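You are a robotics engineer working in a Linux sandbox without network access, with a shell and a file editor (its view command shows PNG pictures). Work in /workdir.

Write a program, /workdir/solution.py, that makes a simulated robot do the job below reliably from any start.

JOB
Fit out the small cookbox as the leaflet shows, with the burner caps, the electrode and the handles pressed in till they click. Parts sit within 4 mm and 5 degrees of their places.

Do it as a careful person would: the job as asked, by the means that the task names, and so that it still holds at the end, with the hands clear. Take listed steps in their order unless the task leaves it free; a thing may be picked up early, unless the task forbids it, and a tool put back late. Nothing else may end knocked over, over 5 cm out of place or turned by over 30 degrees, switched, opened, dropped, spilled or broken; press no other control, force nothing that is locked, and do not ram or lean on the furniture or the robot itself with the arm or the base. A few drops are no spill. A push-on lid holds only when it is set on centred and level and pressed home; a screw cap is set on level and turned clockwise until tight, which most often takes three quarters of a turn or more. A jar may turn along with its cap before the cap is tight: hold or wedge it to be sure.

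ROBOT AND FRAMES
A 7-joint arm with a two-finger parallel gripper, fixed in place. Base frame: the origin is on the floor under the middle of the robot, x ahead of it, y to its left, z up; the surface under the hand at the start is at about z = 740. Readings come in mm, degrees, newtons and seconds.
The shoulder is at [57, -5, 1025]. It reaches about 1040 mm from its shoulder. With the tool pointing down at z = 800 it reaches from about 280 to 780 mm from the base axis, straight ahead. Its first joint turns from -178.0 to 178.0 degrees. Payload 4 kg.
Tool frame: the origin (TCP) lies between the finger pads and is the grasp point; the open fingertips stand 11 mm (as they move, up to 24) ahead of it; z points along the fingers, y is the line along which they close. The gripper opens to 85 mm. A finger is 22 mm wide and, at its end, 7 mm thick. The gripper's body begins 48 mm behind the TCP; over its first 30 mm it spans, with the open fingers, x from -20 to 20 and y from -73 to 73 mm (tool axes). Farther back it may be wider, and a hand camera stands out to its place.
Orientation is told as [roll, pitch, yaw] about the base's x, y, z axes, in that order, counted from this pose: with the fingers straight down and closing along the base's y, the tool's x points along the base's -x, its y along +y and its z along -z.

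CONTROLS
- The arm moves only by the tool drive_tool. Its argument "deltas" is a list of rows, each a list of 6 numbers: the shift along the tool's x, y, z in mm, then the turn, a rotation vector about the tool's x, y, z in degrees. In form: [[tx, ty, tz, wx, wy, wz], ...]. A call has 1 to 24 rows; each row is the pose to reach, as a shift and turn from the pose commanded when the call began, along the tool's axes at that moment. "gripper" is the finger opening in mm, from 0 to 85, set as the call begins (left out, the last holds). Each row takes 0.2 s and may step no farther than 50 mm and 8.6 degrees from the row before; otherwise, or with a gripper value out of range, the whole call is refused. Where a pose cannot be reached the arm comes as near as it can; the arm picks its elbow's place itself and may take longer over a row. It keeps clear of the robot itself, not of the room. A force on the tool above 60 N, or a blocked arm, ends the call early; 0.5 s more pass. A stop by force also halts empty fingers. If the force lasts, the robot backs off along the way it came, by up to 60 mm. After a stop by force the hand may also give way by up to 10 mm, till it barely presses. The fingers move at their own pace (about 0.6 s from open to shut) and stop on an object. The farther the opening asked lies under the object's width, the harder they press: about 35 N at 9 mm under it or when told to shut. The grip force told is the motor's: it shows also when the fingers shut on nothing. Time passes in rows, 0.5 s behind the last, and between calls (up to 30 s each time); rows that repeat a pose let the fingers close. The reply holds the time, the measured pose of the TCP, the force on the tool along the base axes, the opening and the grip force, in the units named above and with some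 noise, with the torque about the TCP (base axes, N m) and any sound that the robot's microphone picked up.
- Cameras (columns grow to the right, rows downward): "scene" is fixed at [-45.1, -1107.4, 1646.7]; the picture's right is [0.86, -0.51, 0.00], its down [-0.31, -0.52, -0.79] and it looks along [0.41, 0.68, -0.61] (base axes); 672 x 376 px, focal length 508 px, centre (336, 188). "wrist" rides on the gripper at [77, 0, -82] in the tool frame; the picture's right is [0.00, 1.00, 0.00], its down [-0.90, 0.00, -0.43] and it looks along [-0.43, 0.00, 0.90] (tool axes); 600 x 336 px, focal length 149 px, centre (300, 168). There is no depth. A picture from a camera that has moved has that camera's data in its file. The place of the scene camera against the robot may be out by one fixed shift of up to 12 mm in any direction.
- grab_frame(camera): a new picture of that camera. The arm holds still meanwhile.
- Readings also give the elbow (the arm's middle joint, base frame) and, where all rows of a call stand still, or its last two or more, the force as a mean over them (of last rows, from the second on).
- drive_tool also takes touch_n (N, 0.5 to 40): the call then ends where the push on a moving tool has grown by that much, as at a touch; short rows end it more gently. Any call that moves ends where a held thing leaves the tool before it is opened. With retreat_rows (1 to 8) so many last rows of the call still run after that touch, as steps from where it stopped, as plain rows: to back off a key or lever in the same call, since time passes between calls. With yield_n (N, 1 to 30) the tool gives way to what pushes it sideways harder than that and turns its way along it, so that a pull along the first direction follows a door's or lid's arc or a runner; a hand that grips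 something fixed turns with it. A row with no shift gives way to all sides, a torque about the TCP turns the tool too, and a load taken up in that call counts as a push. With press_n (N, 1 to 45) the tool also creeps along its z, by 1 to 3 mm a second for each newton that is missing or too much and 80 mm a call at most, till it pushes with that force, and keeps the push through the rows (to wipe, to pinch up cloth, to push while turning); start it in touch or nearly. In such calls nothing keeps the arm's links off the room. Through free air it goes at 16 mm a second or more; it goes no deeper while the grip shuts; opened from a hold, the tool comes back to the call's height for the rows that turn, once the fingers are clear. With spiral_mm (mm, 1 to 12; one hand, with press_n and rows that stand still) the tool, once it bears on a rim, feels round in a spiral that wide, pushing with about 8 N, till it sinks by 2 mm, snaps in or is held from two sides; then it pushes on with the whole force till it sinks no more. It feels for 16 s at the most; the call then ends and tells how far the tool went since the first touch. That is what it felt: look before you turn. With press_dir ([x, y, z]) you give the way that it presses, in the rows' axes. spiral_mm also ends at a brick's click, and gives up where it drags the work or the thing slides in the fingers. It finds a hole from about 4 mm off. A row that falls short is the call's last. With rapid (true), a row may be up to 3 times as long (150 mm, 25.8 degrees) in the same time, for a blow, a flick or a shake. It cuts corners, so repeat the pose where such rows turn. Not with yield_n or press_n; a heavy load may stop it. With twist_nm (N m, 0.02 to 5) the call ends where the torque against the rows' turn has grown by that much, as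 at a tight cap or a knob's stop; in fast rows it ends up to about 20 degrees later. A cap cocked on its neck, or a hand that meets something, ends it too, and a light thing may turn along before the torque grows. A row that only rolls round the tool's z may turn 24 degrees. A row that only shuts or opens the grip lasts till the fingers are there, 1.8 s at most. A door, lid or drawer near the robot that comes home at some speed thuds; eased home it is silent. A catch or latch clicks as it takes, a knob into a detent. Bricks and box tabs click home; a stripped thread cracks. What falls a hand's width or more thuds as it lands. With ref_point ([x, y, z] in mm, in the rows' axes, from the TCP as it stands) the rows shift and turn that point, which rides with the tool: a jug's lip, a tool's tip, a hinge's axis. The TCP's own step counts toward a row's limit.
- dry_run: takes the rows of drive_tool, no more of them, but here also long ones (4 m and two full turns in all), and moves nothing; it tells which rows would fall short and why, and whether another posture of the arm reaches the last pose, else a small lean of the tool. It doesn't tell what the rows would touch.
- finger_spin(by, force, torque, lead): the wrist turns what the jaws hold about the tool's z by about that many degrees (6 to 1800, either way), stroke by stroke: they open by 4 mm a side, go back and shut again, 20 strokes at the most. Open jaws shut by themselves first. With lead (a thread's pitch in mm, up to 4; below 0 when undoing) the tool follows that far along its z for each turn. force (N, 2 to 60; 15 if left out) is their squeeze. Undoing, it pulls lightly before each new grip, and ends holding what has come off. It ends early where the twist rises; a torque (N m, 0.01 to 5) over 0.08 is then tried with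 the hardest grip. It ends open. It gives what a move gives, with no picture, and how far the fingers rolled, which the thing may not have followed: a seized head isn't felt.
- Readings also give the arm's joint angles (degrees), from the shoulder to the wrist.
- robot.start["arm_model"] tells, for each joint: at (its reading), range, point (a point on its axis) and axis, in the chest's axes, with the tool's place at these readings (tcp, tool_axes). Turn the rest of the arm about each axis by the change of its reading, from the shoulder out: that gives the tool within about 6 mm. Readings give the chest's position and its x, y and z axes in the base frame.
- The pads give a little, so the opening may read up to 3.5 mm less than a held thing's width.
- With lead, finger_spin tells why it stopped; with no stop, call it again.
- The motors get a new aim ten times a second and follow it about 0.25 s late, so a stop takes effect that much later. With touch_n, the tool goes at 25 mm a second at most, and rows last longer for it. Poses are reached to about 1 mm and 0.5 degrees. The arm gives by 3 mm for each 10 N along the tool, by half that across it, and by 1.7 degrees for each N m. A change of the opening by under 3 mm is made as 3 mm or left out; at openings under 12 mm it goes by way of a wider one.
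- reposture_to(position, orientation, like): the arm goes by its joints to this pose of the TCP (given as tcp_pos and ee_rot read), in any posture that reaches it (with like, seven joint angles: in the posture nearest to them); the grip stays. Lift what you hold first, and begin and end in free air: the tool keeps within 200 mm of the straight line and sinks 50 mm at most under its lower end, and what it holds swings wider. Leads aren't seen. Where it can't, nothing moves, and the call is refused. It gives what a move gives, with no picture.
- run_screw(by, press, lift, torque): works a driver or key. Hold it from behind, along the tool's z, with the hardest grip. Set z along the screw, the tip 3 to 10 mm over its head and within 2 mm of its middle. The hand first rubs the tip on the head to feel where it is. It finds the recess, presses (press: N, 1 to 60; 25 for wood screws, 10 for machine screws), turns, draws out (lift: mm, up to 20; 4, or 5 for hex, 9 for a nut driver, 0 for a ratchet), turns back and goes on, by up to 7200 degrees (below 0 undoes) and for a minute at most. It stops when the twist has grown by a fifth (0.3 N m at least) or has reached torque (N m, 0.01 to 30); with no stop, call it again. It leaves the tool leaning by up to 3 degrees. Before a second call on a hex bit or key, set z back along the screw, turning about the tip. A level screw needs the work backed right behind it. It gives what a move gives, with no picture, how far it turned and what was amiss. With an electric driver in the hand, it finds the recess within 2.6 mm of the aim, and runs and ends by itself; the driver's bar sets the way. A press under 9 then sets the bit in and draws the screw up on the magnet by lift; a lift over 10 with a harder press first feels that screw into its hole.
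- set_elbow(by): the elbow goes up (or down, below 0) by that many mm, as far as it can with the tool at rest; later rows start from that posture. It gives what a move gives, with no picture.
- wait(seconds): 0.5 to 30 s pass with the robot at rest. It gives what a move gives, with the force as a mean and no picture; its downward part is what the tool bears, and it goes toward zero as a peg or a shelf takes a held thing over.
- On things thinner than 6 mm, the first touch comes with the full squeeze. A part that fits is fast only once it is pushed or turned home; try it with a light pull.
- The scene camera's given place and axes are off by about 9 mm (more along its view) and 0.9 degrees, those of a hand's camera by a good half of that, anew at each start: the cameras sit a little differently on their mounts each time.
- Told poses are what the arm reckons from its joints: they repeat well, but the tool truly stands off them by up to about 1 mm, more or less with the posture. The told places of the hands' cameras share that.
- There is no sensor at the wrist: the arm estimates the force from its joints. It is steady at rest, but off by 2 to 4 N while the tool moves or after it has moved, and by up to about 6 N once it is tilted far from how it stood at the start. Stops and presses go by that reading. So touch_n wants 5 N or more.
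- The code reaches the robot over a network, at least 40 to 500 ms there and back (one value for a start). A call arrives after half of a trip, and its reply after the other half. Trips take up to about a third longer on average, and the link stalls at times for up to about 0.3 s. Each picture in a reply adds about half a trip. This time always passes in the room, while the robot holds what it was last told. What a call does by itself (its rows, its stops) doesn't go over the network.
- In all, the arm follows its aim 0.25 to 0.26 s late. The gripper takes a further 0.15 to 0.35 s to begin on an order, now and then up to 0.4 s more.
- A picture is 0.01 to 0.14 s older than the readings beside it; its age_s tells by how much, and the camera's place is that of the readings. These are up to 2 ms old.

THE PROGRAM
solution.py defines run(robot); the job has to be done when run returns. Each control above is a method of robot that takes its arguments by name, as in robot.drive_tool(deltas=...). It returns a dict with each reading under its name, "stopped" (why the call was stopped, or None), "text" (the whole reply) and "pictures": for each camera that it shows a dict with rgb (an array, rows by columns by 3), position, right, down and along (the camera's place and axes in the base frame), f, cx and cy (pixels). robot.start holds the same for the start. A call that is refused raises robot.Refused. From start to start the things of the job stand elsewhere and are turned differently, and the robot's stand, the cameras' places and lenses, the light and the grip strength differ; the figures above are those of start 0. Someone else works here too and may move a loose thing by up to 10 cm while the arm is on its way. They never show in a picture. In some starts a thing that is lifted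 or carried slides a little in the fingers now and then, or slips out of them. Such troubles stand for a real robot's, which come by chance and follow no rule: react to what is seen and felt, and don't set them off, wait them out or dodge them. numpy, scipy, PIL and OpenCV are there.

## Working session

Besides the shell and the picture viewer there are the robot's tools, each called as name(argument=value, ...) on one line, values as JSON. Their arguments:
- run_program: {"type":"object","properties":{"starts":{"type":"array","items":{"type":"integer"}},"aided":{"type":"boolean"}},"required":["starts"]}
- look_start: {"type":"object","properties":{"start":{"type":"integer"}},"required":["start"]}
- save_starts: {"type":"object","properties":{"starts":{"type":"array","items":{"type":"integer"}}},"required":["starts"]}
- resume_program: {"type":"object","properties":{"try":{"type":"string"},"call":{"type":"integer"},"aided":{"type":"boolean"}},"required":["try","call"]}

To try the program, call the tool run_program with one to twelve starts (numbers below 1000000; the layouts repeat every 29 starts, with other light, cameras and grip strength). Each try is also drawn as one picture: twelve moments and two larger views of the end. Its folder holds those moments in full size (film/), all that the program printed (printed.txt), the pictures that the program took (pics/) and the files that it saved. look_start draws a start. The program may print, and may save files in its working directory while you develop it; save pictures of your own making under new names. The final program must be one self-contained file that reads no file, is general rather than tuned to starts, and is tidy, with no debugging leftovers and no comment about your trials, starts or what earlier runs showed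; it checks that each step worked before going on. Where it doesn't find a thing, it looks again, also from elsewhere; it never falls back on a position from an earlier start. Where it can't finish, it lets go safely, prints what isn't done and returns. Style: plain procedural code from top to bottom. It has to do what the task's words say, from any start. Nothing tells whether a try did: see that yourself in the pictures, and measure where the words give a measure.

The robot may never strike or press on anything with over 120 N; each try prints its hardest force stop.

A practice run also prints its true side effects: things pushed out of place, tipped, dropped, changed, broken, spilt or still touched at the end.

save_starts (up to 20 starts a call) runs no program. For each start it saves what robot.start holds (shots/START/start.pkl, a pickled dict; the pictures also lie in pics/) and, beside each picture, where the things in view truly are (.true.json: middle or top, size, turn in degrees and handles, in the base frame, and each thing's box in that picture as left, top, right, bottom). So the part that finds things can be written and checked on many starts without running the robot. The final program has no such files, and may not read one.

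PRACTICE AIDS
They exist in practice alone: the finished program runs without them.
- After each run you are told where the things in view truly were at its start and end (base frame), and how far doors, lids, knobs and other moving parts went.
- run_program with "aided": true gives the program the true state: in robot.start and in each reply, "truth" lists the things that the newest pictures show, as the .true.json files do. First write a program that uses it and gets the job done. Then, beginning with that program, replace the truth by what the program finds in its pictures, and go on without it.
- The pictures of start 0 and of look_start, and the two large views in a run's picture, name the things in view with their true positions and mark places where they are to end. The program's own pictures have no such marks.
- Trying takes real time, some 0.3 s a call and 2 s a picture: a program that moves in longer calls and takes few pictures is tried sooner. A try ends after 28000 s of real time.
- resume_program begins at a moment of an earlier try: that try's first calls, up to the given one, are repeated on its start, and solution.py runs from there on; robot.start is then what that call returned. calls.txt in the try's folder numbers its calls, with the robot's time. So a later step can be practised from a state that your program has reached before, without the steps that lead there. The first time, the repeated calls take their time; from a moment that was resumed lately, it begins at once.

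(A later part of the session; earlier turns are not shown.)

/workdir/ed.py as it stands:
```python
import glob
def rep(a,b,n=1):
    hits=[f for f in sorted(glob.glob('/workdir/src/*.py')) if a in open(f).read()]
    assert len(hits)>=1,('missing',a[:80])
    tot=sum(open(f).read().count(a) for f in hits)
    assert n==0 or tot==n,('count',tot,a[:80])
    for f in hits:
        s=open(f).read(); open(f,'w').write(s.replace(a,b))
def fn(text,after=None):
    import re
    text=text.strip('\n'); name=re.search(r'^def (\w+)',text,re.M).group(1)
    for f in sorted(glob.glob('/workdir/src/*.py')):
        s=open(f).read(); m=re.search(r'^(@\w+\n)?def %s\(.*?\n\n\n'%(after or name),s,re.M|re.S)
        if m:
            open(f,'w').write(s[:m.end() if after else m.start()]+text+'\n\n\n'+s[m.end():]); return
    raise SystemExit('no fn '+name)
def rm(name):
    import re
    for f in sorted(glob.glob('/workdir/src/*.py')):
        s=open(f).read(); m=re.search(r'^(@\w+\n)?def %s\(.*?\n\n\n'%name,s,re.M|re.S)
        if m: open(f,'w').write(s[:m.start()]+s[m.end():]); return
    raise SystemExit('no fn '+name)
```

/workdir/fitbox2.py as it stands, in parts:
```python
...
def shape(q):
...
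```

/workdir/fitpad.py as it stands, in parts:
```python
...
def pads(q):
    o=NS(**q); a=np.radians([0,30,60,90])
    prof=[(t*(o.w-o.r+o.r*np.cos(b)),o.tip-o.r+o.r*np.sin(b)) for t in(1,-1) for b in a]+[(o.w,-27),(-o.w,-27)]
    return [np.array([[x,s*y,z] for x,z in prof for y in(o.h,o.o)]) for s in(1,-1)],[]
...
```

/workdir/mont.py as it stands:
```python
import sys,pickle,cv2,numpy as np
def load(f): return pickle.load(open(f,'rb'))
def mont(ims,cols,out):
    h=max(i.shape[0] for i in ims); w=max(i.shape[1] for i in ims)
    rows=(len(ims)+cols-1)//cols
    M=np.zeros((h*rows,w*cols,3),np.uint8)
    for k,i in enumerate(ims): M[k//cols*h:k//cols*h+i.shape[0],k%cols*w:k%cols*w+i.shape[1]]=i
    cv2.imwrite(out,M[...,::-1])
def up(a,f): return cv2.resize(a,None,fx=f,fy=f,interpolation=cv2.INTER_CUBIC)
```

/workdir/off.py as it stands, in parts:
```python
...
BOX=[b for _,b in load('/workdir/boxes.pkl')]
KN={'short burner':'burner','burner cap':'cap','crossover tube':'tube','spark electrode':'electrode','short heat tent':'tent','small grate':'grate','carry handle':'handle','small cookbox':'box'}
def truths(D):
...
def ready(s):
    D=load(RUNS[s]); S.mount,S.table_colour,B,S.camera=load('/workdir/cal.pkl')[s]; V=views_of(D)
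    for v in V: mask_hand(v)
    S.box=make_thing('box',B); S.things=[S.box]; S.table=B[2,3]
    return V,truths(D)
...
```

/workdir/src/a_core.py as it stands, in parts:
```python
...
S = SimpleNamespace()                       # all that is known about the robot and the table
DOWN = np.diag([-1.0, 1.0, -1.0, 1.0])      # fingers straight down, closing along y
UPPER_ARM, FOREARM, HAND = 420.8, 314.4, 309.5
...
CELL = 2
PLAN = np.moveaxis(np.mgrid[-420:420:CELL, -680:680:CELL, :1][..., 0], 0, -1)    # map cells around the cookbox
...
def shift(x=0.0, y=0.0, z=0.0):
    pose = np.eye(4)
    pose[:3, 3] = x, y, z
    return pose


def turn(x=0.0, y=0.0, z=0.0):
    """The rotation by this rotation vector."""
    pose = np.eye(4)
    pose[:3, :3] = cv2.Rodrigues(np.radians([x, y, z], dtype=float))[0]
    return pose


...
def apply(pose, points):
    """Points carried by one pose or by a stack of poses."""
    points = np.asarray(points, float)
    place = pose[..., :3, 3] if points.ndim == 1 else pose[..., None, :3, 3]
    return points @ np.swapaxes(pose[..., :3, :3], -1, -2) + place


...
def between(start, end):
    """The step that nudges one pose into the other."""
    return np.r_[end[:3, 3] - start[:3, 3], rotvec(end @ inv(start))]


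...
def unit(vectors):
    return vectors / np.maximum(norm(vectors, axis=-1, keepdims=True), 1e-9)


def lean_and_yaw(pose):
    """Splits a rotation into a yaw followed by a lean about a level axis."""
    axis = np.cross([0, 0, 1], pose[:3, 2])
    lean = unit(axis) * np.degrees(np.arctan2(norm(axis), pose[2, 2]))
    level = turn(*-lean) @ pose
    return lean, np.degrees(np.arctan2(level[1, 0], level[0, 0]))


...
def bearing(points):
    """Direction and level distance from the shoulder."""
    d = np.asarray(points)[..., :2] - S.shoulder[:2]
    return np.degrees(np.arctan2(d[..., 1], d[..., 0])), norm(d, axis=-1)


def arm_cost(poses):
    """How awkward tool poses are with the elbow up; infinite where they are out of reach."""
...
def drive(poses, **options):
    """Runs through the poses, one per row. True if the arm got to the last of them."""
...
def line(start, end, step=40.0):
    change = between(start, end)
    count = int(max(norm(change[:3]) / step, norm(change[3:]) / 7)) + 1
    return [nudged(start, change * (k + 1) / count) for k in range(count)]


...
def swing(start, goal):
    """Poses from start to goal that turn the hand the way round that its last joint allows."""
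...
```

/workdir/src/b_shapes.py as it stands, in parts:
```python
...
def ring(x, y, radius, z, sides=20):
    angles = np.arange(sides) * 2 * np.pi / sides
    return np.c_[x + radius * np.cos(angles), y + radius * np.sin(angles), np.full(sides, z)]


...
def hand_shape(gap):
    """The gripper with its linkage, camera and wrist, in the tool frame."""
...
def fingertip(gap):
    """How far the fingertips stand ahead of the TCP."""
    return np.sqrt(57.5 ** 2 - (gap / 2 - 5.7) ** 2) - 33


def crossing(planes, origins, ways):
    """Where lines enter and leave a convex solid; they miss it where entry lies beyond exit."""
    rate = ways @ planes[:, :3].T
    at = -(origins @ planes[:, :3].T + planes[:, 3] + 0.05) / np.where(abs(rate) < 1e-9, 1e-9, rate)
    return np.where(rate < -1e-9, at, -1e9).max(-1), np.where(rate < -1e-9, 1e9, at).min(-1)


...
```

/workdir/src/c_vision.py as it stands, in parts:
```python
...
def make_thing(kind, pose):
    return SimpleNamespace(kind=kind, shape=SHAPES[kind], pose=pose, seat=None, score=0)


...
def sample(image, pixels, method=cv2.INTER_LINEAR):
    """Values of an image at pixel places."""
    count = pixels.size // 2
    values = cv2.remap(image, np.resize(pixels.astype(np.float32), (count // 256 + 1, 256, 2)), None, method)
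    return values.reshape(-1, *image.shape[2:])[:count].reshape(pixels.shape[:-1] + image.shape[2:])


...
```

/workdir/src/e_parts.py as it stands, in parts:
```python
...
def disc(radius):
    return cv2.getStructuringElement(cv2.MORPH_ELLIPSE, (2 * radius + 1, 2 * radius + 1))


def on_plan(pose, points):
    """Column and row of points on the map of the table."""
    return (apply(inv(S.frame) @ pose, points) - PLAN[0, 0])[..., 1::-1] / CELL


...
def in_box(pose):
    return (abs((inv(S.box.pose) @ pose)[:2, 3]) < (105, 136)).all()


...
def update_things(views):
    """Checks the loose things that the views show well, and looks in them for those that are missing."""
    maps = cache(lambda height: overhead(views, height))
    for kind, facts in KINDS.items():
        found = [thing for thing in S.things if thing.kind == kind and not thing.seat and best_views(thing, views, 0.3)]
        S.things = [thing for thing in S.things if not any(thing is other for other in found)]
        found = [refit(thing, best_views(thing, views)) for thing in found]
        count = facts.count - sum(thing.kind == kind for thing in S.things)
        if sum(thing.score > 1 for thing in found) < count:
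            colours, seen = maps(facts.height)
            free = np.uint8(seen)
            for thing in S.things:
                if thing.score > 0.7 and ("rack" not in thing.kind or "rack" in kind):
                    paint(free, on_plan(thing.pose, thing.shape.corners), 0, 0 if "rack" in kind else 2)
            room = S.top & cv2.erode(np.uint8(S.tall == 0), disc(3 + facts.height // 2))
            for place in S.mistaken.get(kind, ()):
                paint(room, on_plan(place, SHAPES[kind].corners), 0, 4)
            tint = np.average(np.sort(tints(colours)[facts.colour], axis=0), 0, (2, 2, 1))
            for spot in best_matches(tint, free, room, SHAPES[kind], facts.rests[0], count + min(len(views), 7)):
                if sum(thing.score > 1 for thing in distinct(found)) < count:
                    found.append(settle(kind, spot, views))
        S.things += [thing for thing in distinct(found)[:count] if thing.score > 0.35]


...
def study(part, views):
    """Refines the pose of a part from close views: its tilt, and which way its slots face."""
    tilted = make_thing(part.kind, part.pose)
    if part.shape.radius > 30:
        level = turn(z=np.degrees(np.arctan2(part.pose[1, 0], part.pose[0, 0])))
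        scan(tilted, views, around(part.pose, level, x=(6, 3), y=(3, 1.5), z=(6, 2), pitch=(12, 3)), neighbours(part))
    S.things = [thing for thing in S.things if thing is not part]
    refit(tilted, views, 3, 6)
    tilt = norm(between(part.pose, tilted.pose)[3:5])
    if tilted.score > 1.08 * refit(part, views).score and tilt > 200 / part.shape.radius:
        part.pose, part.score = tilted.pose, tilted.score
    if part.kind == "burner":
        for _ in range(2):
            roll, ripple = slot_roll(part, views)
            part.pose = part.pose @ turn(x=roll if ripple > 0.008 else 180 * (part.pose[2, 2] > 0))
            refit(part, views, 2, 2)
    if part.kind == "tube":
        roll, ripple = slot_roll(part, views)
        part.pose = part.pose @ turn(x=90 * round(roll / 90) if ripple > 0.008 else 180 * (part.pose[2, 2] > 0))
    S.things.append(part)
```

View /workdir/v/lay1.png

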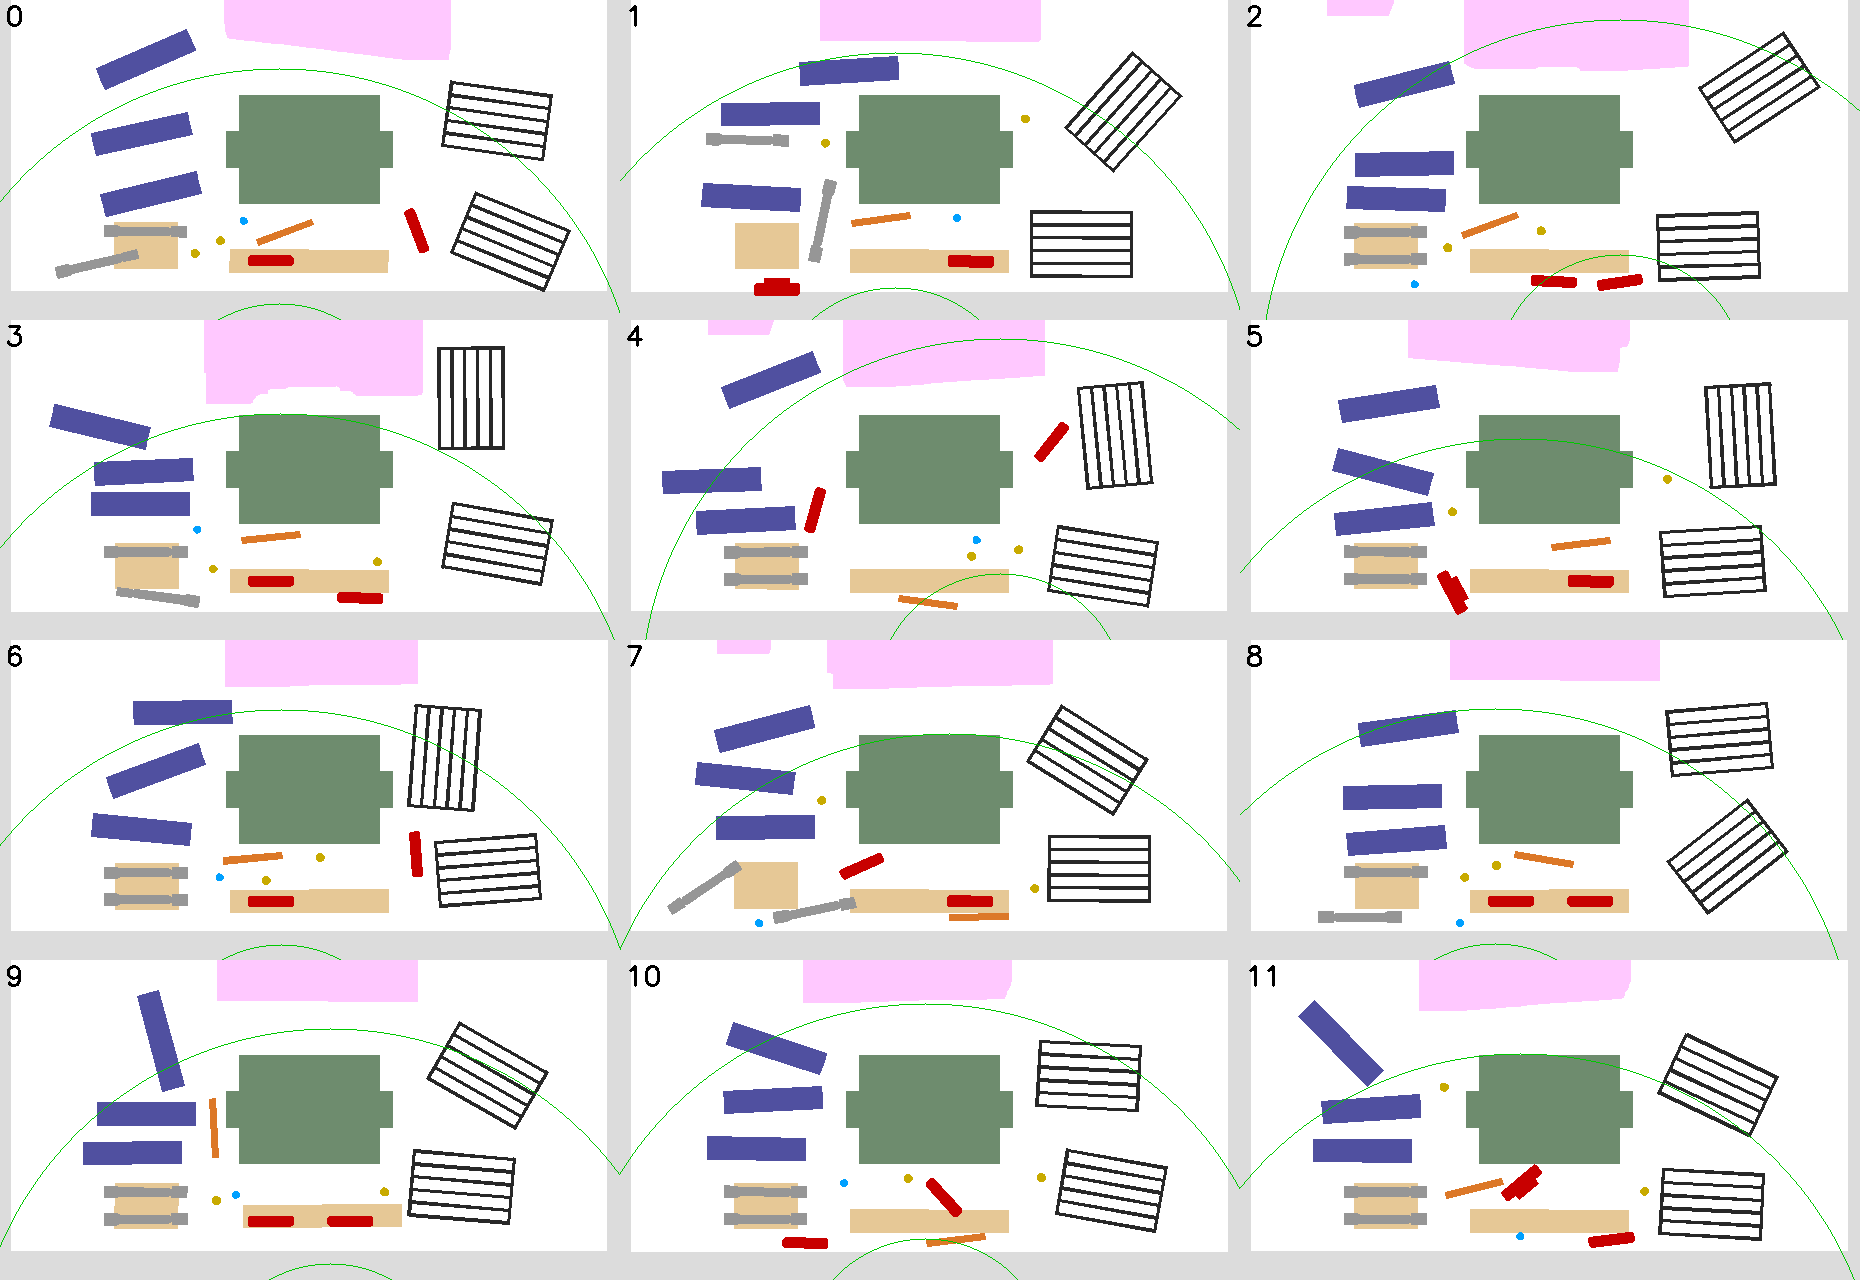

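View /workdir/v/lay2.png

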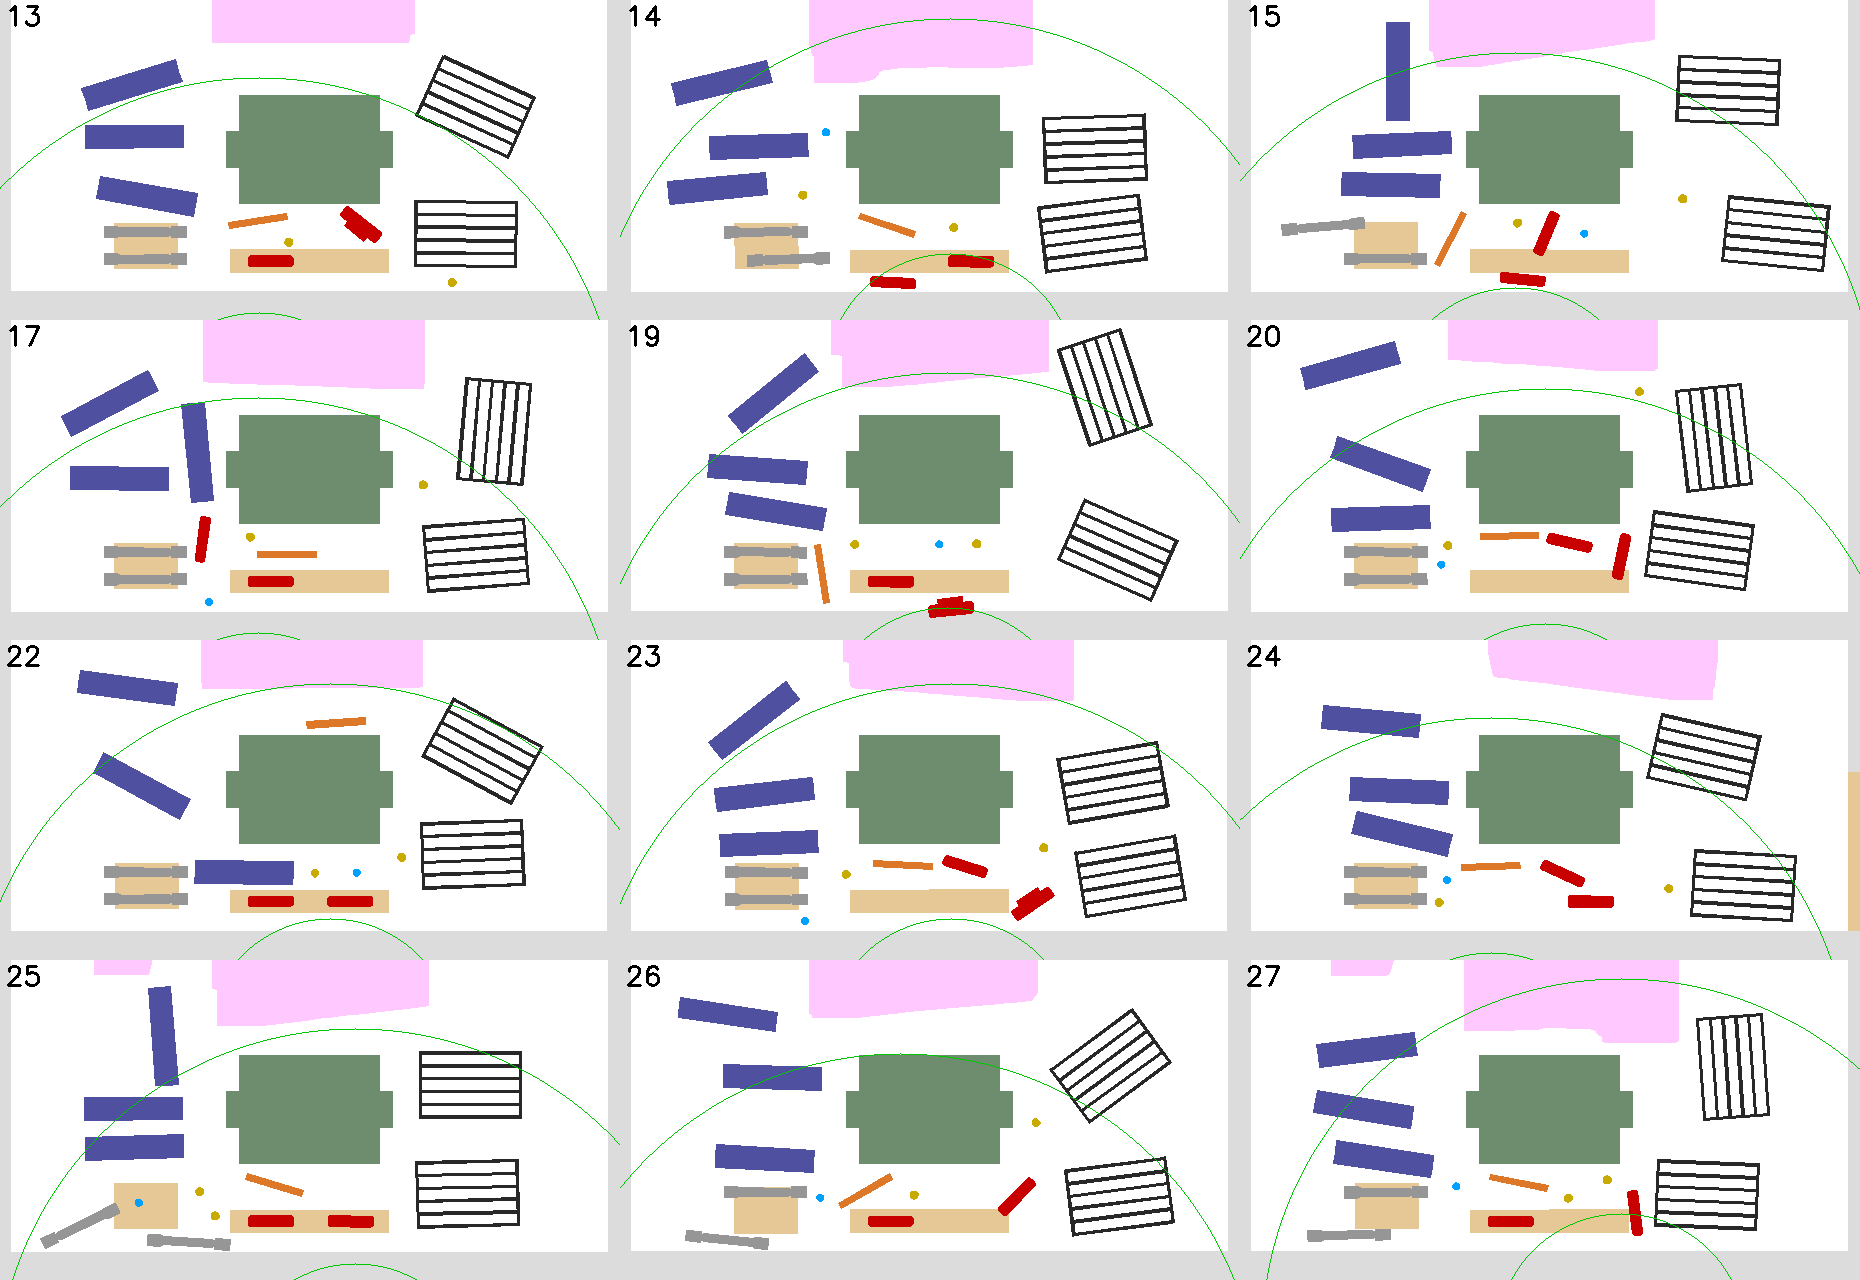

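```bash
cd /workdir && cat > src/f_plan.py <<'E'
# ---------------------------------------------------------------- keeping clear

MARGINS = np.float32([0, 1, 2, 4, 6, 10, 16, 25])


def map_heights(*left_out):
    """Maps how high things stand on the table, by the mm, once for each margin around them."""
    heights = np.float32(np.where(S.tall > 0, S.tall, -99)).repeat(CELL, 0).repeat(CELL, 1)
    for thing in [S.box, *without(S.things, left_out)]:
        pose = shift(*-PLAN[0, 0]) @ inv(S.frame) @ thing.pose
        for solid, planes in zip(thing.shape.solids, thing.shape.planes):
            corners = np.clip(apply(pose, solid)[:, :2], 0, np.subtract(heights.shape, 2)).astype(int)
            (x0, y0), (x1, y1) = corners.min(0), corners.max(0) + 2
            cells = np.moveaxis(np.mgrid[x0:x1, y0:y1, :1][..., 0], 0, -1)
            enter, leave = crossing(planes, apply(inv(pose), cells), pose[2, :3])
            heights[x0:x1, y0:y1] = np.maximum(heights[x0:x1, y0:y1], np.where(enter < leave, leave, -99))
    layers = [heights]
    for step in np.diff(MARGINS):
        layers.append(cv2.dilate(layers[-1], disc(int(step))))
    S.heights = np.reshape(layers, (len(layers), -1))


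def clearance(poses, points, footing=0):
    """The room that is left around some points, at each pose; footing adds to their room over the table."""
    x, y, z = np.moveaxis(apply(shift(*-PLAN[0, 0]) @ inv(S.frame) @ np.asarray(poses), points), -1, 0)
    rows, columns = np.multiply(PLAN.shape[:2], CELL)
    cells = np.clip(x + 0.5, 0, rows - 1).astype(int) * columns + np.clip(y + 0.5, 0, columns - 1).astype(int)
    room = np.where(z < 0.3, -1, np.minimum(z + footing, MARGINS[-1]))
    near = z < S.heights[-1, cells] + MARGINS[-1]
    room[near] = np.minimum(room[near], np.minimum(z[near] - S.heights[:, cells[near]], MARGINS[:, None]).max(0))
    return room.min(-1)


def on_table(pose, points):
    return sample(S.top, on_plan(pose, points), cv2.INTER_NEAREST).all()


def moving_skin(gap):
    """Points on the hand and on what it holds, in the tool frame."""
    skin = hand_shape(round(gap)).skin
    return np.r_[skin, apply(S.in_hand, S.held.shape.skin)] if S.held else skin


def within_reach(pose):
    """The pose moved level, toward the shoulder or away from it, as far as the arm's length demands."""
    wrist = apply(pose, [0, 0, -HAND]) - S.shoulder
    limits = np.sqrt(np.maximum(np.square([256, 723]) - wrist[2] ** 2, 0))
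    return shift(*unit(wrist[:2]) * np.clip(norm(wrist[:2]), *limits) - wrist[:2]) @ pose


def route(start, goal, skin):
    """The lowest way up, across and down to a goal that keeps clear of everything, or None."""
    least = min(4, *clearance([start, goal], skin)) - 0.1
    for height in np.arange(min(start[2, 3], goal[2, 3]), S.frame[2, 3] + 400, 15):
        up, over = (shift(z=max(0, height - pose[2, 3])) @ pose for pose in (start, goal))
        rise, cross, sink = ([within_reach(pose) for pose in poses]
                             for poses in (line(start, up, 25), [up, *swing(up, over)], line(over, goal, 25)))
        if (clearance(cross[len(cross) // 2], skin) >= 16 and clearance(cross, skin).min() >= 16
                and clearance(rise + sink, skin).min() >= least):
            poses = [start]
            for pose in rise + cross + sink + [goal]:
                poses += line(poses[-1], pose) if abs(pose - poses[-1]).max() > 1e-3 else []
            return poses[1:]
    return None


def travel(goal, gap=None):
    """Goes to a pose in free air, setting the fingers on the way. True if it got there with all that it held."""
    fingers = {} if gap is None else {"gripper": float(gap)}
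    for _ in range(3):
        poses = route(S.aim, goal, moving_skin(S.gap) if gap is None else np.r_[moving_skin(S.gap), moving_skin(gap)])
        if poses is None or dropped():
            return False
        if drive(poses or [goal], **fingers):
            return not dropped()
    return False


def dropped():
    return S.held is not None and S.gap < S.held_gap - 4


def way_out(tool, skin, slant=True):
    """Poses that lead up from a tight spot into free air; with slant, they begin along the finger pads."""
    closing = tool[:3, 1]
    first = unit([0, 0, 1] - closing * closing[2]) if slant else np.array([0, 0, 1])
    poses = [shift(*first * rise) @ tool for rise in (0, 1.5, 3, 5, 7, 10, 14, 18)]
    while len(poses) < 45 and clearance(poses[-1], skin) < 7:
        poses.append(shift(z=5) @ poses[-1])
    return poses


# ---------------------------------------------------------------- choosing grips and moves

# Ways to take hold of a part: the frame in which the fingers come down and close along y, the width
# there, how deep they go, the places along x, the steepest pitch, and a handicap.
HOLDS = {
    "burner": [(shift(-10) @ turn(x=roll), 17.5, depth, (-30, -15, 0, 15, 35), 45, handicap)
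               for roll in range(0, 360, 10) for depth, handicap in ((7.5, 0), (4, 2))],
    "cap": [(turn(z=yaw) @ shift(x), 16, 5.5, (0,), 58, abs(x) / 2) for yaw in range(0, 180, 15) for x in (-5, 0, 5)],
    "tube": [(turn(x=90 * k), 12 + 2 * (k % 2), 5 - k % 2, range(-48, 49, 16), 58, 0) for k in range(4)],
    "electrode": [(turn(z=yaw) @ shift(x), 14, 6.5, (0,), 58, abs(x) / 2) for yaw in range(0, 180, 15) for x in (-6, 0, 6)],
    "tent": [(shift(), 44, 12.4, range(-45, 46, 15), 0, 0)],
    "grate": [(shift(y=y), 30.6, 3.7, range(-30, 31, 15), 10, abs(y) / 15) for y in (-25.6, 0, 25.6)],
    "handle": [(shift(), 20, -6.7, range(-30, 31, 15), 58, 0), (turn(x=180), 20, 12, range(-30, 31, 15), 58, 0)]
    + [(turn(x=roll), 34, 8, range(-20, 21, 10), 58, 0) for roll in (90, -90)]}

# The same for sliding a part over the table: by a bar of a grate, else with the fingertips pressed on it.
SLIDES = {
    "tube": [(turn(z=90), 40, -7, (-8, 0, 8), 20, 0)],
    "tent": [(turn(x=roll), 24, 0, range(-75, 76, 25), 32, (roll / 15) ** 2) for roll in range(-24, 25, 8)],
    "grate": [(shift(y=y) @ turn(x=roll), 5, 3 - abs(roll) / 5, range(-80, 81, 20), 32, (roll / 10) ** 2)
              for y in 25.6 * np.arange(-2.5, 3) for roll in (-16, -8, 0, 8, 16)],
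    "handle": [(shift(z=5.5) @ turn(x=roll) @ turn(z=90), 40, -10, (-8, 0, 8), 20, 0) for roll in (90, -90)]}

# How else a part may be put down to be taken anew, besides the way in which it belongs.
PERCHES = {
    "burner": [shift(z=13) @ turn(x=roll) for roll in (0, 20, -20)] + [shift(z=82.5) @ turn(y=-90)],
    "tube": [shift(z=58.5) @ turn(y=pitch) for pitch in (90, -90)],
    "handle": [shift(z=45) @ turn(y=pitch) for pitch in (90, -90)]}


@cache
def grips(kind, sliding=False):
    """All grips on a kind of part: the tool's pose in the part's frame, the width and a cost."""
    rows = []
    for frame, width, depth, places, steepest, handicap in (SLIDES if sliding else HOLDS)[kind]:
        for x, flip, pitch in product(places, (0, 180), (0, 10, -10, 20, -20, 32, -32, 45, -45, 58, -58)):
            if abs(pitch) <= steepest:
                corner = 11 * abs(np.sin(np.radians(pitch))) + 4.5 * np.cos(np.radians(pitch))
                tool = frame @ shift(x, 0, corner - depth) @ turn(z=flip) @ turn(y=pitch) @ DOWN
                rows.append((tool @ shift(z=4.5 - fingertip(width)), width,
                             handicap + (x / (60 if sliding else 30)) ** 2 + (pitch / 40) ** 2))
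    return SimpleNamespace(**dict(zip(("tools", "widths", "costs"), map(np.array, zip(*rows)))))


def opening(tool, width, plays=(6, 3)):
    """How cramped the open hand is at a pose, as a cost, and the opening that suits it."""
    best = np.inf, width + 2 * plays[-1]
    for play in plays:
        skin = hand_shape(round(width + 2 * play)).skin
        room = clearance(tool, skin, np.maximum(skin[:, 2] + 15, 0))
        if room >= 1:
            best = min(best, (5 / room - 5 / MARGINS[-1] + (plays[0] - play) / 4, width + 2 * play))
        if room > 6:
            break
    return best


def hand_costs(tools, widths, costs, best_only=False, plays=(6, 3)):
    """Adds to each cost what it takes to have the hand at that pose; best_only skips those that can't win."""
    lean = np.degrees(np.arccos(np.clip(-tools[:, 2, 2], -1, 1)))
    costs = np.where(lean < 62, costs + arm_cost(tools) + (lean / 40) ** 2, np.inf)
    totals = np.full(len(costs), np.inf)
    for k in np.argsort(costs):
        if costs[k] >= (totals.min() if best_only else np.inf):
            break
        totals[k] = costs[k] + opening(tools[k], widths[k], plays)[0]
    return totals


def best_poses(kind, poses, costs):
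    """For each grip, the least cost of having a part at one of these poses, and that pose."""
    table = np.array([hand_costs(pose @ grips(kind).tools, grips(kind).widths, cost) for pose, cost in zip(poses, costs)])
    return table.min(0), np.array(poses)[table.argmin(0)]


def takes(part):
    """What each grip on a part costs, and the tool's pose for it. Light bars roll into line with a hand that leans."""
    rolls = (0, 10, -10, 20, -20) if part.kind in ("tube", "handle") and part.pose[2, 2] > 0.9 else (0,)
    pivot, rise = (12, 0) if part.kind == "handle" else (3, 0.22)
    poses = [part.pose @ shift(z=pivot + rise * abs(roll)) @ turn(x=roll) @ shift(z=-pivot) for roll in rolls]
    costs, poses = best_poses(part.kind, poses, [grips(part.kind).costs + (roll / 12) ** 2 for roll in rolls])
    tools = poses @ grips(part.kind).tools
    return costs + misgivings(tools), tools


def misgivings(tools):
    """An extra cost for tool poses like those that have gone wrong."""
    return sum(3 * np.exp(-norm((tools - failed) / [0.4, 0.4, 0.4, 25], axis=(1, 2)) ** 2) for failed in S.failed)


def open_seats(kind):
    taken = [thing.seat[:3, 3] for thing in S.things if thing.kind == kind and thing.seat is not None]
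    return [seat for seat in LEAFLET[kind][0] if all(norm(seat[:3, 3] - place) > 10 for place in taken)]


def seatings(kind):
    """What it costs to put a part in an open seat with each grip, and the part's pose there."""
    poses = [S.box.pose @ seat @ turn(z=yaw) for seat in open_seats(kind) for yaw in range(0, 360, LEAFLET[kind][1])]
    short = shift(z=4 if kind == "handle" else 0)
    usable = np.where(-grips(kind).tools[:, 2, 2] > (0.9 if kind in ("cap", "electrode") else 0.6), 0, np.inf)
    costs, poses = best_poses(kind, short @ poses, [usable + misgivings(pose @ grips(kind).tools) for pose in poses])
    return costs - min(costs.min(), 99), inv(short) @ poses


def free_spots(part, avoid=None):
    """Roomy spots on the table within easy reach, the best first."""
    free = S.top & (S.heights[1].reshape(len(PLAN) * CELL, -1)[::CELL, ::CELL] < 0)
    places = apply(S.frame, PLAN)
    if avoid:
        free &= norm(places - avoid.pose[:3, 3], axis=2) > avoid.shape.radius + 70
    room = np.minimum(CELL * cv2.distanceTransform(free, cv2.DIST_L2, 5), part.shape.radius + 50)
    value = room - (bearing(places)[1] - 480) ** 2 / 1200 - norm(places - part.pose[:3, 3], axis=2) / 25
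    spots = []
    for _ in range(8):
        place = places[np.unravel_index(np.where(room > 15, value, -np.inf).argmax(), value.shape)]
        value[norm(places - place, axis=2) < 60] = -np.inf
        spots.append(place)
    return spots


def resting_poses(part, spot, rests):
    """The poses in which a part fits on the table at a spot, with a cost for each."""
    for rest, yaw in product(rests, range(0, 360, 30)):
        pose = shift(*spot) @ turn(z=yaw + lean_and_yaw(S.frame)[1]) @ rest
        room = clearance(shift(z=2) @ pose, part.shape.skin, 25)
        if room >= 6 and on_table(pose, part.shape.corners):
            yield pose, 10 / room + (rest is not rests[0])


def make_plan(cost, part, grip, tool, goal, purpose):
    """A move: with the tool at that pose, take the part by this grip to the goal, to seat, lay or slide it."""
    table = grips(part.kind, purpose == "slide")
    return SimpleNamespace(cost=cost, part=part, grip=table.tools[grip], width=table.widths[grip], tool=tool, goal=goal,
                           purpose=purpose)


def cost_from(kind, pose, seat_costs):
    """What it costs to take a part from some pose to its seat."""
    return hand_costs(pose @ grips(kind).tools, grips(kind).widths, grips(kind).costs + seat_costs, True).min()


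def plans_to_lay(part, seat_costs, avoid=None):
    """Moves that put a part down so that it can go to its seat next, or else comes nearer to upright."""
    table, (costs, tools), plans = grips(part.kind), takes(part), []
    for rank, spot in enumerate(free_spots(part, avoid) if costs.min() < np.inf else ()):
        for pose, cost in resting_poses(part, spot, KINDS[part.kind].rests[:1] + PERCHES.get(part.kind, [])):
            totals = hand_costs(shift(z=1) @ pose @ table.tools, table.widths, costs + cost + rank / 4, True)
            if totals.min() < np.inf:
                onward = 0 if avoid else cost_from(part.kind, pose, seat_costs)
                if pose[2, 2] > part.pose[2, 2] + 0.2 or abs(part.pose[2, 1]) > 0.8 > abs(pose[2, 1]):
                    onward = min(onward, 40 - 10 * pose[2, 2])
                plans.append(make_plan(totals.min() + onward + 2, part, totals.argmin(), tools[totals.argmin()], pose, "lay"))
        if rank > 0 and any(plan.cost < 25 for plan in plans):
            break
    return plans


def plans_to_slide(part, seat_costs):
    """Moves that slide a part over the table to where it can be taken."""
    if part.kind not in SLIDES or in_box(part.pose):
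        return []
    table, plays, plans = grips(part.kind, True), (4,) if part.kind == "grate" else (0,), []
    tools = part.pose @ table.tools
    costs = hand_costs(tools, table.widths, table.costs + misgivings(tools), plays=plays)
    least = min(clearance(shift(z=2) @ part.pose, part.shape.skin, 25), 6)
    for angle in range(0, 360, 20) if costs.min() < np.inf else ():
        for length in (7, 14, 22, 32, 45, 60, 80, 100, 120, 140, 160, 180):
            step = shift(*(S.frame @ turn(z=angle))[:3, 0] * length)
            room = clearance(shift(z=2) @ step @ part.pose, part.shape.skin, 25)
            if room < least or not on_table(step @ part.pose, ring(0, 0, part.shape.radius / 5, 0)):
                break
            onward = min(cost_from(part.kind, step @ part.pose, seat_costs + 0), 12 + cost_from(part.kind, step @ part.pose, 0))
            totals = hand_costs(step @ tools, table.widths, costs + 2 * onward, True, plays)
            cost = totals.min() / 2 + 4 + length / 100 + 4 / max(room, 1)
            plans.append(make_plan(cost, part, totals.argmin(), tools[totals.argmin()], step @ part.pose, "slide"))
    return plans


def loose(kind=None):
    return [thing for thing in S.things if thing.seat is None and thing.kind in ([kind] if kind else LEAFLET)]


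def next_move(kind):
    """The best move toward seating one more part of a kind, or None."""
    plans = [SimpleNamespace(cost=np.inf)]
    map_heights(*loose(kind))
    seat_costs, seats = seatings(kind)
    for part in loose(kind):
        map_heights(part)
        costs, tools = takes(part)
        grip = (costs + seat_costs).argmin()
        plans.append(make_plan(costs[grip] + seat_costs[grip], part, grip, tools[grip], seats[grip], "seat"))
    for part in loose(kind):
        if min(plan.cost for plan in plans) > 7:
            map_heights(part)
            plans += plans_to_lay(part, seat_costs) + plans_to_slide(part, seat_costs)
    for part in loose(kind):
        for other in sorted(without(loose(), [part]), key=lambda other: norm(other.pose[:3, 3] - part.pose[:3, 3]))[:3]:
            if min(plan.cost for plan in plans) == np.inf:
                map_heights(other)
                plans += plans_to_lay(other, None, part)
    best = min(plans, key=lambda plan: plan.cost)
    return best if best.cost < np.inf else None


E
python - <<'E'
from ed import *
fn('''
def without(things, left_out):
    return [thing for thing in things if not any(thing is other for other in left_out)]
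''',after='make_thing')
rep("S.things = [thing for thing in S.things if not any(thing is other for other in found)]","S.things = without(S.things, found)")
rep("S.things = [thing for thing in S.things if thing is not part]","S.things = without(S.things, [part])")
rep("and not thing.seat and","and thing.seat is None and")
E
cat > t6.py <<'E'
from off import *
R={**load('det_a.pkl'),**load('det_b.pkl')}; CAL=load('cal.pkl')
for s in ([int(a) for a in sys.argv[1:]] or R):
    T,S.top,S.tall=R[s]; S.frame=CAL[s][2]; S.box=make_thing('box',S.frame); S.things=[make_thing(k,p) for k,p in T]; S.failed=[]; S.held=None
    for t in S.things:
        if t.kind in('tent','tube','grate') : t.pose=shift(*t.pose[:2,3],S.frame[2,3])@turn(z=np.degrees(np.arctan2(t.pose[1,0],t.pose[0,0])))@KINDS[t.kind].rests[0]
        lo=apply(t.pose,t.shape.corners)[:,2].min()-S.frame[2,3]
        if lo<2.5: t.pose=shift(z=-lo)@t.pose
    out=[]; t0=time.time()
    for kind in LEAFLET:
        o=[]
        for i in range(7):
            if not loose(kind): break
            p=next_move(kind)
            if p is None: o.append('NONE'); break
            lean=lambda t:np.degrees(np.arccos(np.clip(-t[2,2],-1,1)))
            o.append(('' if p.purpose=='seat' else p.purpose+('' if p.part.kind==kind else p.part.kind)+'%d:'%norm(between(p.part.pose,p.goal)[:2]))+'%.1f'%p.cost+('(%.0f,%.0f)'%(lean(p.tool),lean(p.goal@p.grip)) if max(lean(p.tool),lean(p.goal@p.grip))>8 else ''))
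            p.part.pose=p.goal
            if p.purpose=='seat': p.part.seat=inv(S.frame)@p.goal
        out.append(kind[:2]+' '+' '.join(o))
    print(s,'|'.join(out),'%.0fs'%(time.time()-t0),flush=True)
E
cat > pl.sh <<'E'
export OMP_NUM_THREADS=1 OPENBLAS_NUM_THREADS=1; python t6.py 0 1 2 3 4 5 6 7 8 9 10 11 > /tmp/a.txt 2>&1 & python t6.py 13 14 15 17 19 20 22 23 24 25 26 27 > /tmp/b.txt 2>&1; wait; cat /tmp/a.txt /tmp/b.txt
E
bash pl.sh
```

```text
0 bu 1.4(3,10) lay81:5.9(21,20) 0.7|ca 0.2 0.2|tu 2.0(14,10)|el 0.3(10,10)|te 0.4 0.3 slide79:6.4(16,16) 0.4|gr 0.1 2.7(10,10)|ha 0.1 0.5 24s
1 bu 1.3 1.5(7,10)|ca 0.4(10,10) 0.5(10,10)|tu 5.2(28,20)|el 0.4(10,10)|te 0.3 0.4 0.8|gr 0.1 0.2(10,10)|ha 0.7(10,0) lay228:11.4(32,58) 3.9(58,32) 17s
2 bu 1.8(4,10) 2.1(10,10)|ca 0.2 0.3(10,10)|tu 2.1(10,10)|el 0.4|te 0.5 0.1 2.6|gr 0.0 0.1|ha 0.7(10,10) 2.4(14,10) 15s
3 bu 1.5(5,10) 5.6(13,41)|ca 0.2 2.3|tu slide99:5.7(10,10) 0.4|el 0.2(10,10)|te 1.3 0.5 slide79:5.5(13,13) 0.1|gr 0.1 slide119:6.2(20,20) 0.2(10,10)|ha 0.5 0.7 22s
4 bu 2.0(5,10) 2.1(9,10)|ca 0.3 0.4|tu 3.2(10,10)|el 0.5(10,10)|te 0.9 1.1 slide99:6.3(16,16) 0.2|gr 0.0 0.1|ha 0.0 0.2 16s
5 bu 1.4(2,10) 1.6|ca 0.3(10,10) 0.6(10,10)|tu 3.9(22,10)|el |te 0.5 0.5 slide139:7.6(24,24) 0.2|gr 0.1 slide99:6.0(20,20) 0.3(10,10)|ha 0.6(8,0) lay447:12.0(32,58) 4.1(45,45) 12s
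6 bu 1.6(5,10) 2.1|ca 0.8(10,10) 1.1|tu 6.4(32,32)|el 0.2(10,10)|te 0.2 0.3 slide44:5.3 0.3|gr 0.1 0.1|ha 0.2 0.5 16s
7 bu 0.7(8,20) 1.2(15,14)|ca 0.4 0.5|tu slide31:6.2 1.3|el 0.3|te 0.3 4.4 slide119:7.3(19,19) 0.2|gr 0.1 1.7(10,10)|ha 0.6 0.9 17s
8 bu 1.4(5,10) 2.8|ca 0.1 0.3(10,10)|tu 4.9(28,20)|el 0.3|te 0.3 0.3 0.8|gr 0.0 5.4(10,10)|ha 0.4 0.5 16s
9 bu 1.5(3,10) 1.9|ca 0.3 0.6|tu 3.4(14,10)|el 0.3|te 0.3 0.2 slide79:5.2(10,10) 0.0|gr 0.1 0.3|ha 0.4 0.5 17s
10 bu 1.5(3,10) 2.0|ca 0.2 0.8(10,10)|tu slide21:6.0(10,10) 0.9(10,10)|el 0.2(10,10)|te 0.2 0.1 0.2|gr 0.1 0.2|ha 0.2 0.6(9,10) 18s
11 bu 1.6(5,10) 1.8|ca 0.2 0.3|tu 0.5(10,10)|el 5.4|te 0.4 0.5 slide119:5.9(20,20) 0.1|gr 0.1 slide79:5.5 0.3|ha 0.6 lay306:11.1(32,58) 3.8(58,32) 17s
13 bu 1.6(10,14) 1.8|ca 0.2 3.5|tu 4.1(22,10)|el |te 0.4 0.2 slide44:5.5 0.4|gr 0.1 slide119:6.2 0.2|ha 0.7 slide119:18.3(8,8) slide6:16.9 slide6:16.8 slide6:16.8 slide6:16.8 slide13:16.7 24s
14 bu 1.5(5,10) 1.7(11,14)|ca 0.0 0.6|tu 3.8(22,10)|el 0.3|te 0.3 0.1 slide44:5.2 0.2|gr 0.1 0.1|ha 0.6 1.0(10,10) 16s
15 bu 0.3(4,10) 2.1|ca 0.0 0.5(10,10)|tu 0.5(10,10)|el 0.3|te 0.4 0.6 0.2|gr 0.1 3.8(10,10)|ha 0.3 0.8 15s
17 bu 1.6(10,14) 1.8|ca 0.2 0.8(10,10)|tu 2.1(14,10)|el 0.2|te 0.3 1.1 slide79:6.2(16,16) 0.3|gr 0.1 4.6(10,10)|ha 0.0 0.5 14s
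19 bu 1.5(2,10) 2.0|ca 0.3(10,10) 0.3(10,10)|tu 0.1|el 0.3(10,10)|te 0.3 0.1 slide59:5.7(13,13) 0.2|gr 0.2 1.1(10,10)|ha 0.7(9,0) lay277:14.7(32,58) 4.2(58,32) 18s
20 bu 1.4(3,10) 1.9|ca 0.3 0.8(10,10)|tu slide79:5.8(10,10) 0.6(10,10)|el 0.2|te 0.2 0.4 slide159:8.6(26,26) 0.2|gr 0.1 0.3(10,10)|ha 0.2(9,0) 3.4(14,10) 21s
22 bu 1.6(4,10) 1.8|ca 0.4(10,10) 0.4(10,10)|tu slide119:12.7 0.5|el 0.2(10,10)|te 0.2 3.0 slide119:6.3(21,21) 0.1|gr 0.1 0.3|ha 0.4 0.5 25s
23 bu 1.4(1,10) 1.9|ca 0.0 0.1|tu 3.8(22,10)|el 0.3(10,10)|te 0.3 1.1 slide59:5.8(13,13) 0.3|gr 0.0 0.1|ha 2.1(14,10) lay129:11.5(45,45) 3.9(58,32) 17s
24 bu 1.6(10,14) 1.8|ca 0.0 0.1|tu 3.6(20,0)|el 0.1(10,10)|te 0.4 0.2 slide59:5.4 0.2|gr 0.1 4.6(10,10)|ha 0.7(15,0) 1.0(10,10) 16s
25 bu 0.3(4,10) 1.5|ca 0.1 0.3|tu 2.9(22,20)|el 1.2|te 0.3 0.6 slide99:5.7(20,20) 0.1|gr 0.1 0.2|ha 0.5 0.8(9,0) 15s
26 bu 1.3 1.4(5,10)|ca 0.4 0.4|tu 0.8(10,10)|el 0.2|te 0.4 1.6 slide179:8.1(25,25) 0.1|gr 0.1 5.2(10,10)|ha 0.5 0.6(11,10) 14s
27 bu 1.5(14,14) 2.1(10,10)|ca 0.6 1.1(10,10)|tu 3.7(20,0)|el 0.2(10,10)|te 0.2 0.3 slide79:5.5(13,13) 0.1|gr 0.0 0.1|ha 0.4 0.7(10,10) 16s
```

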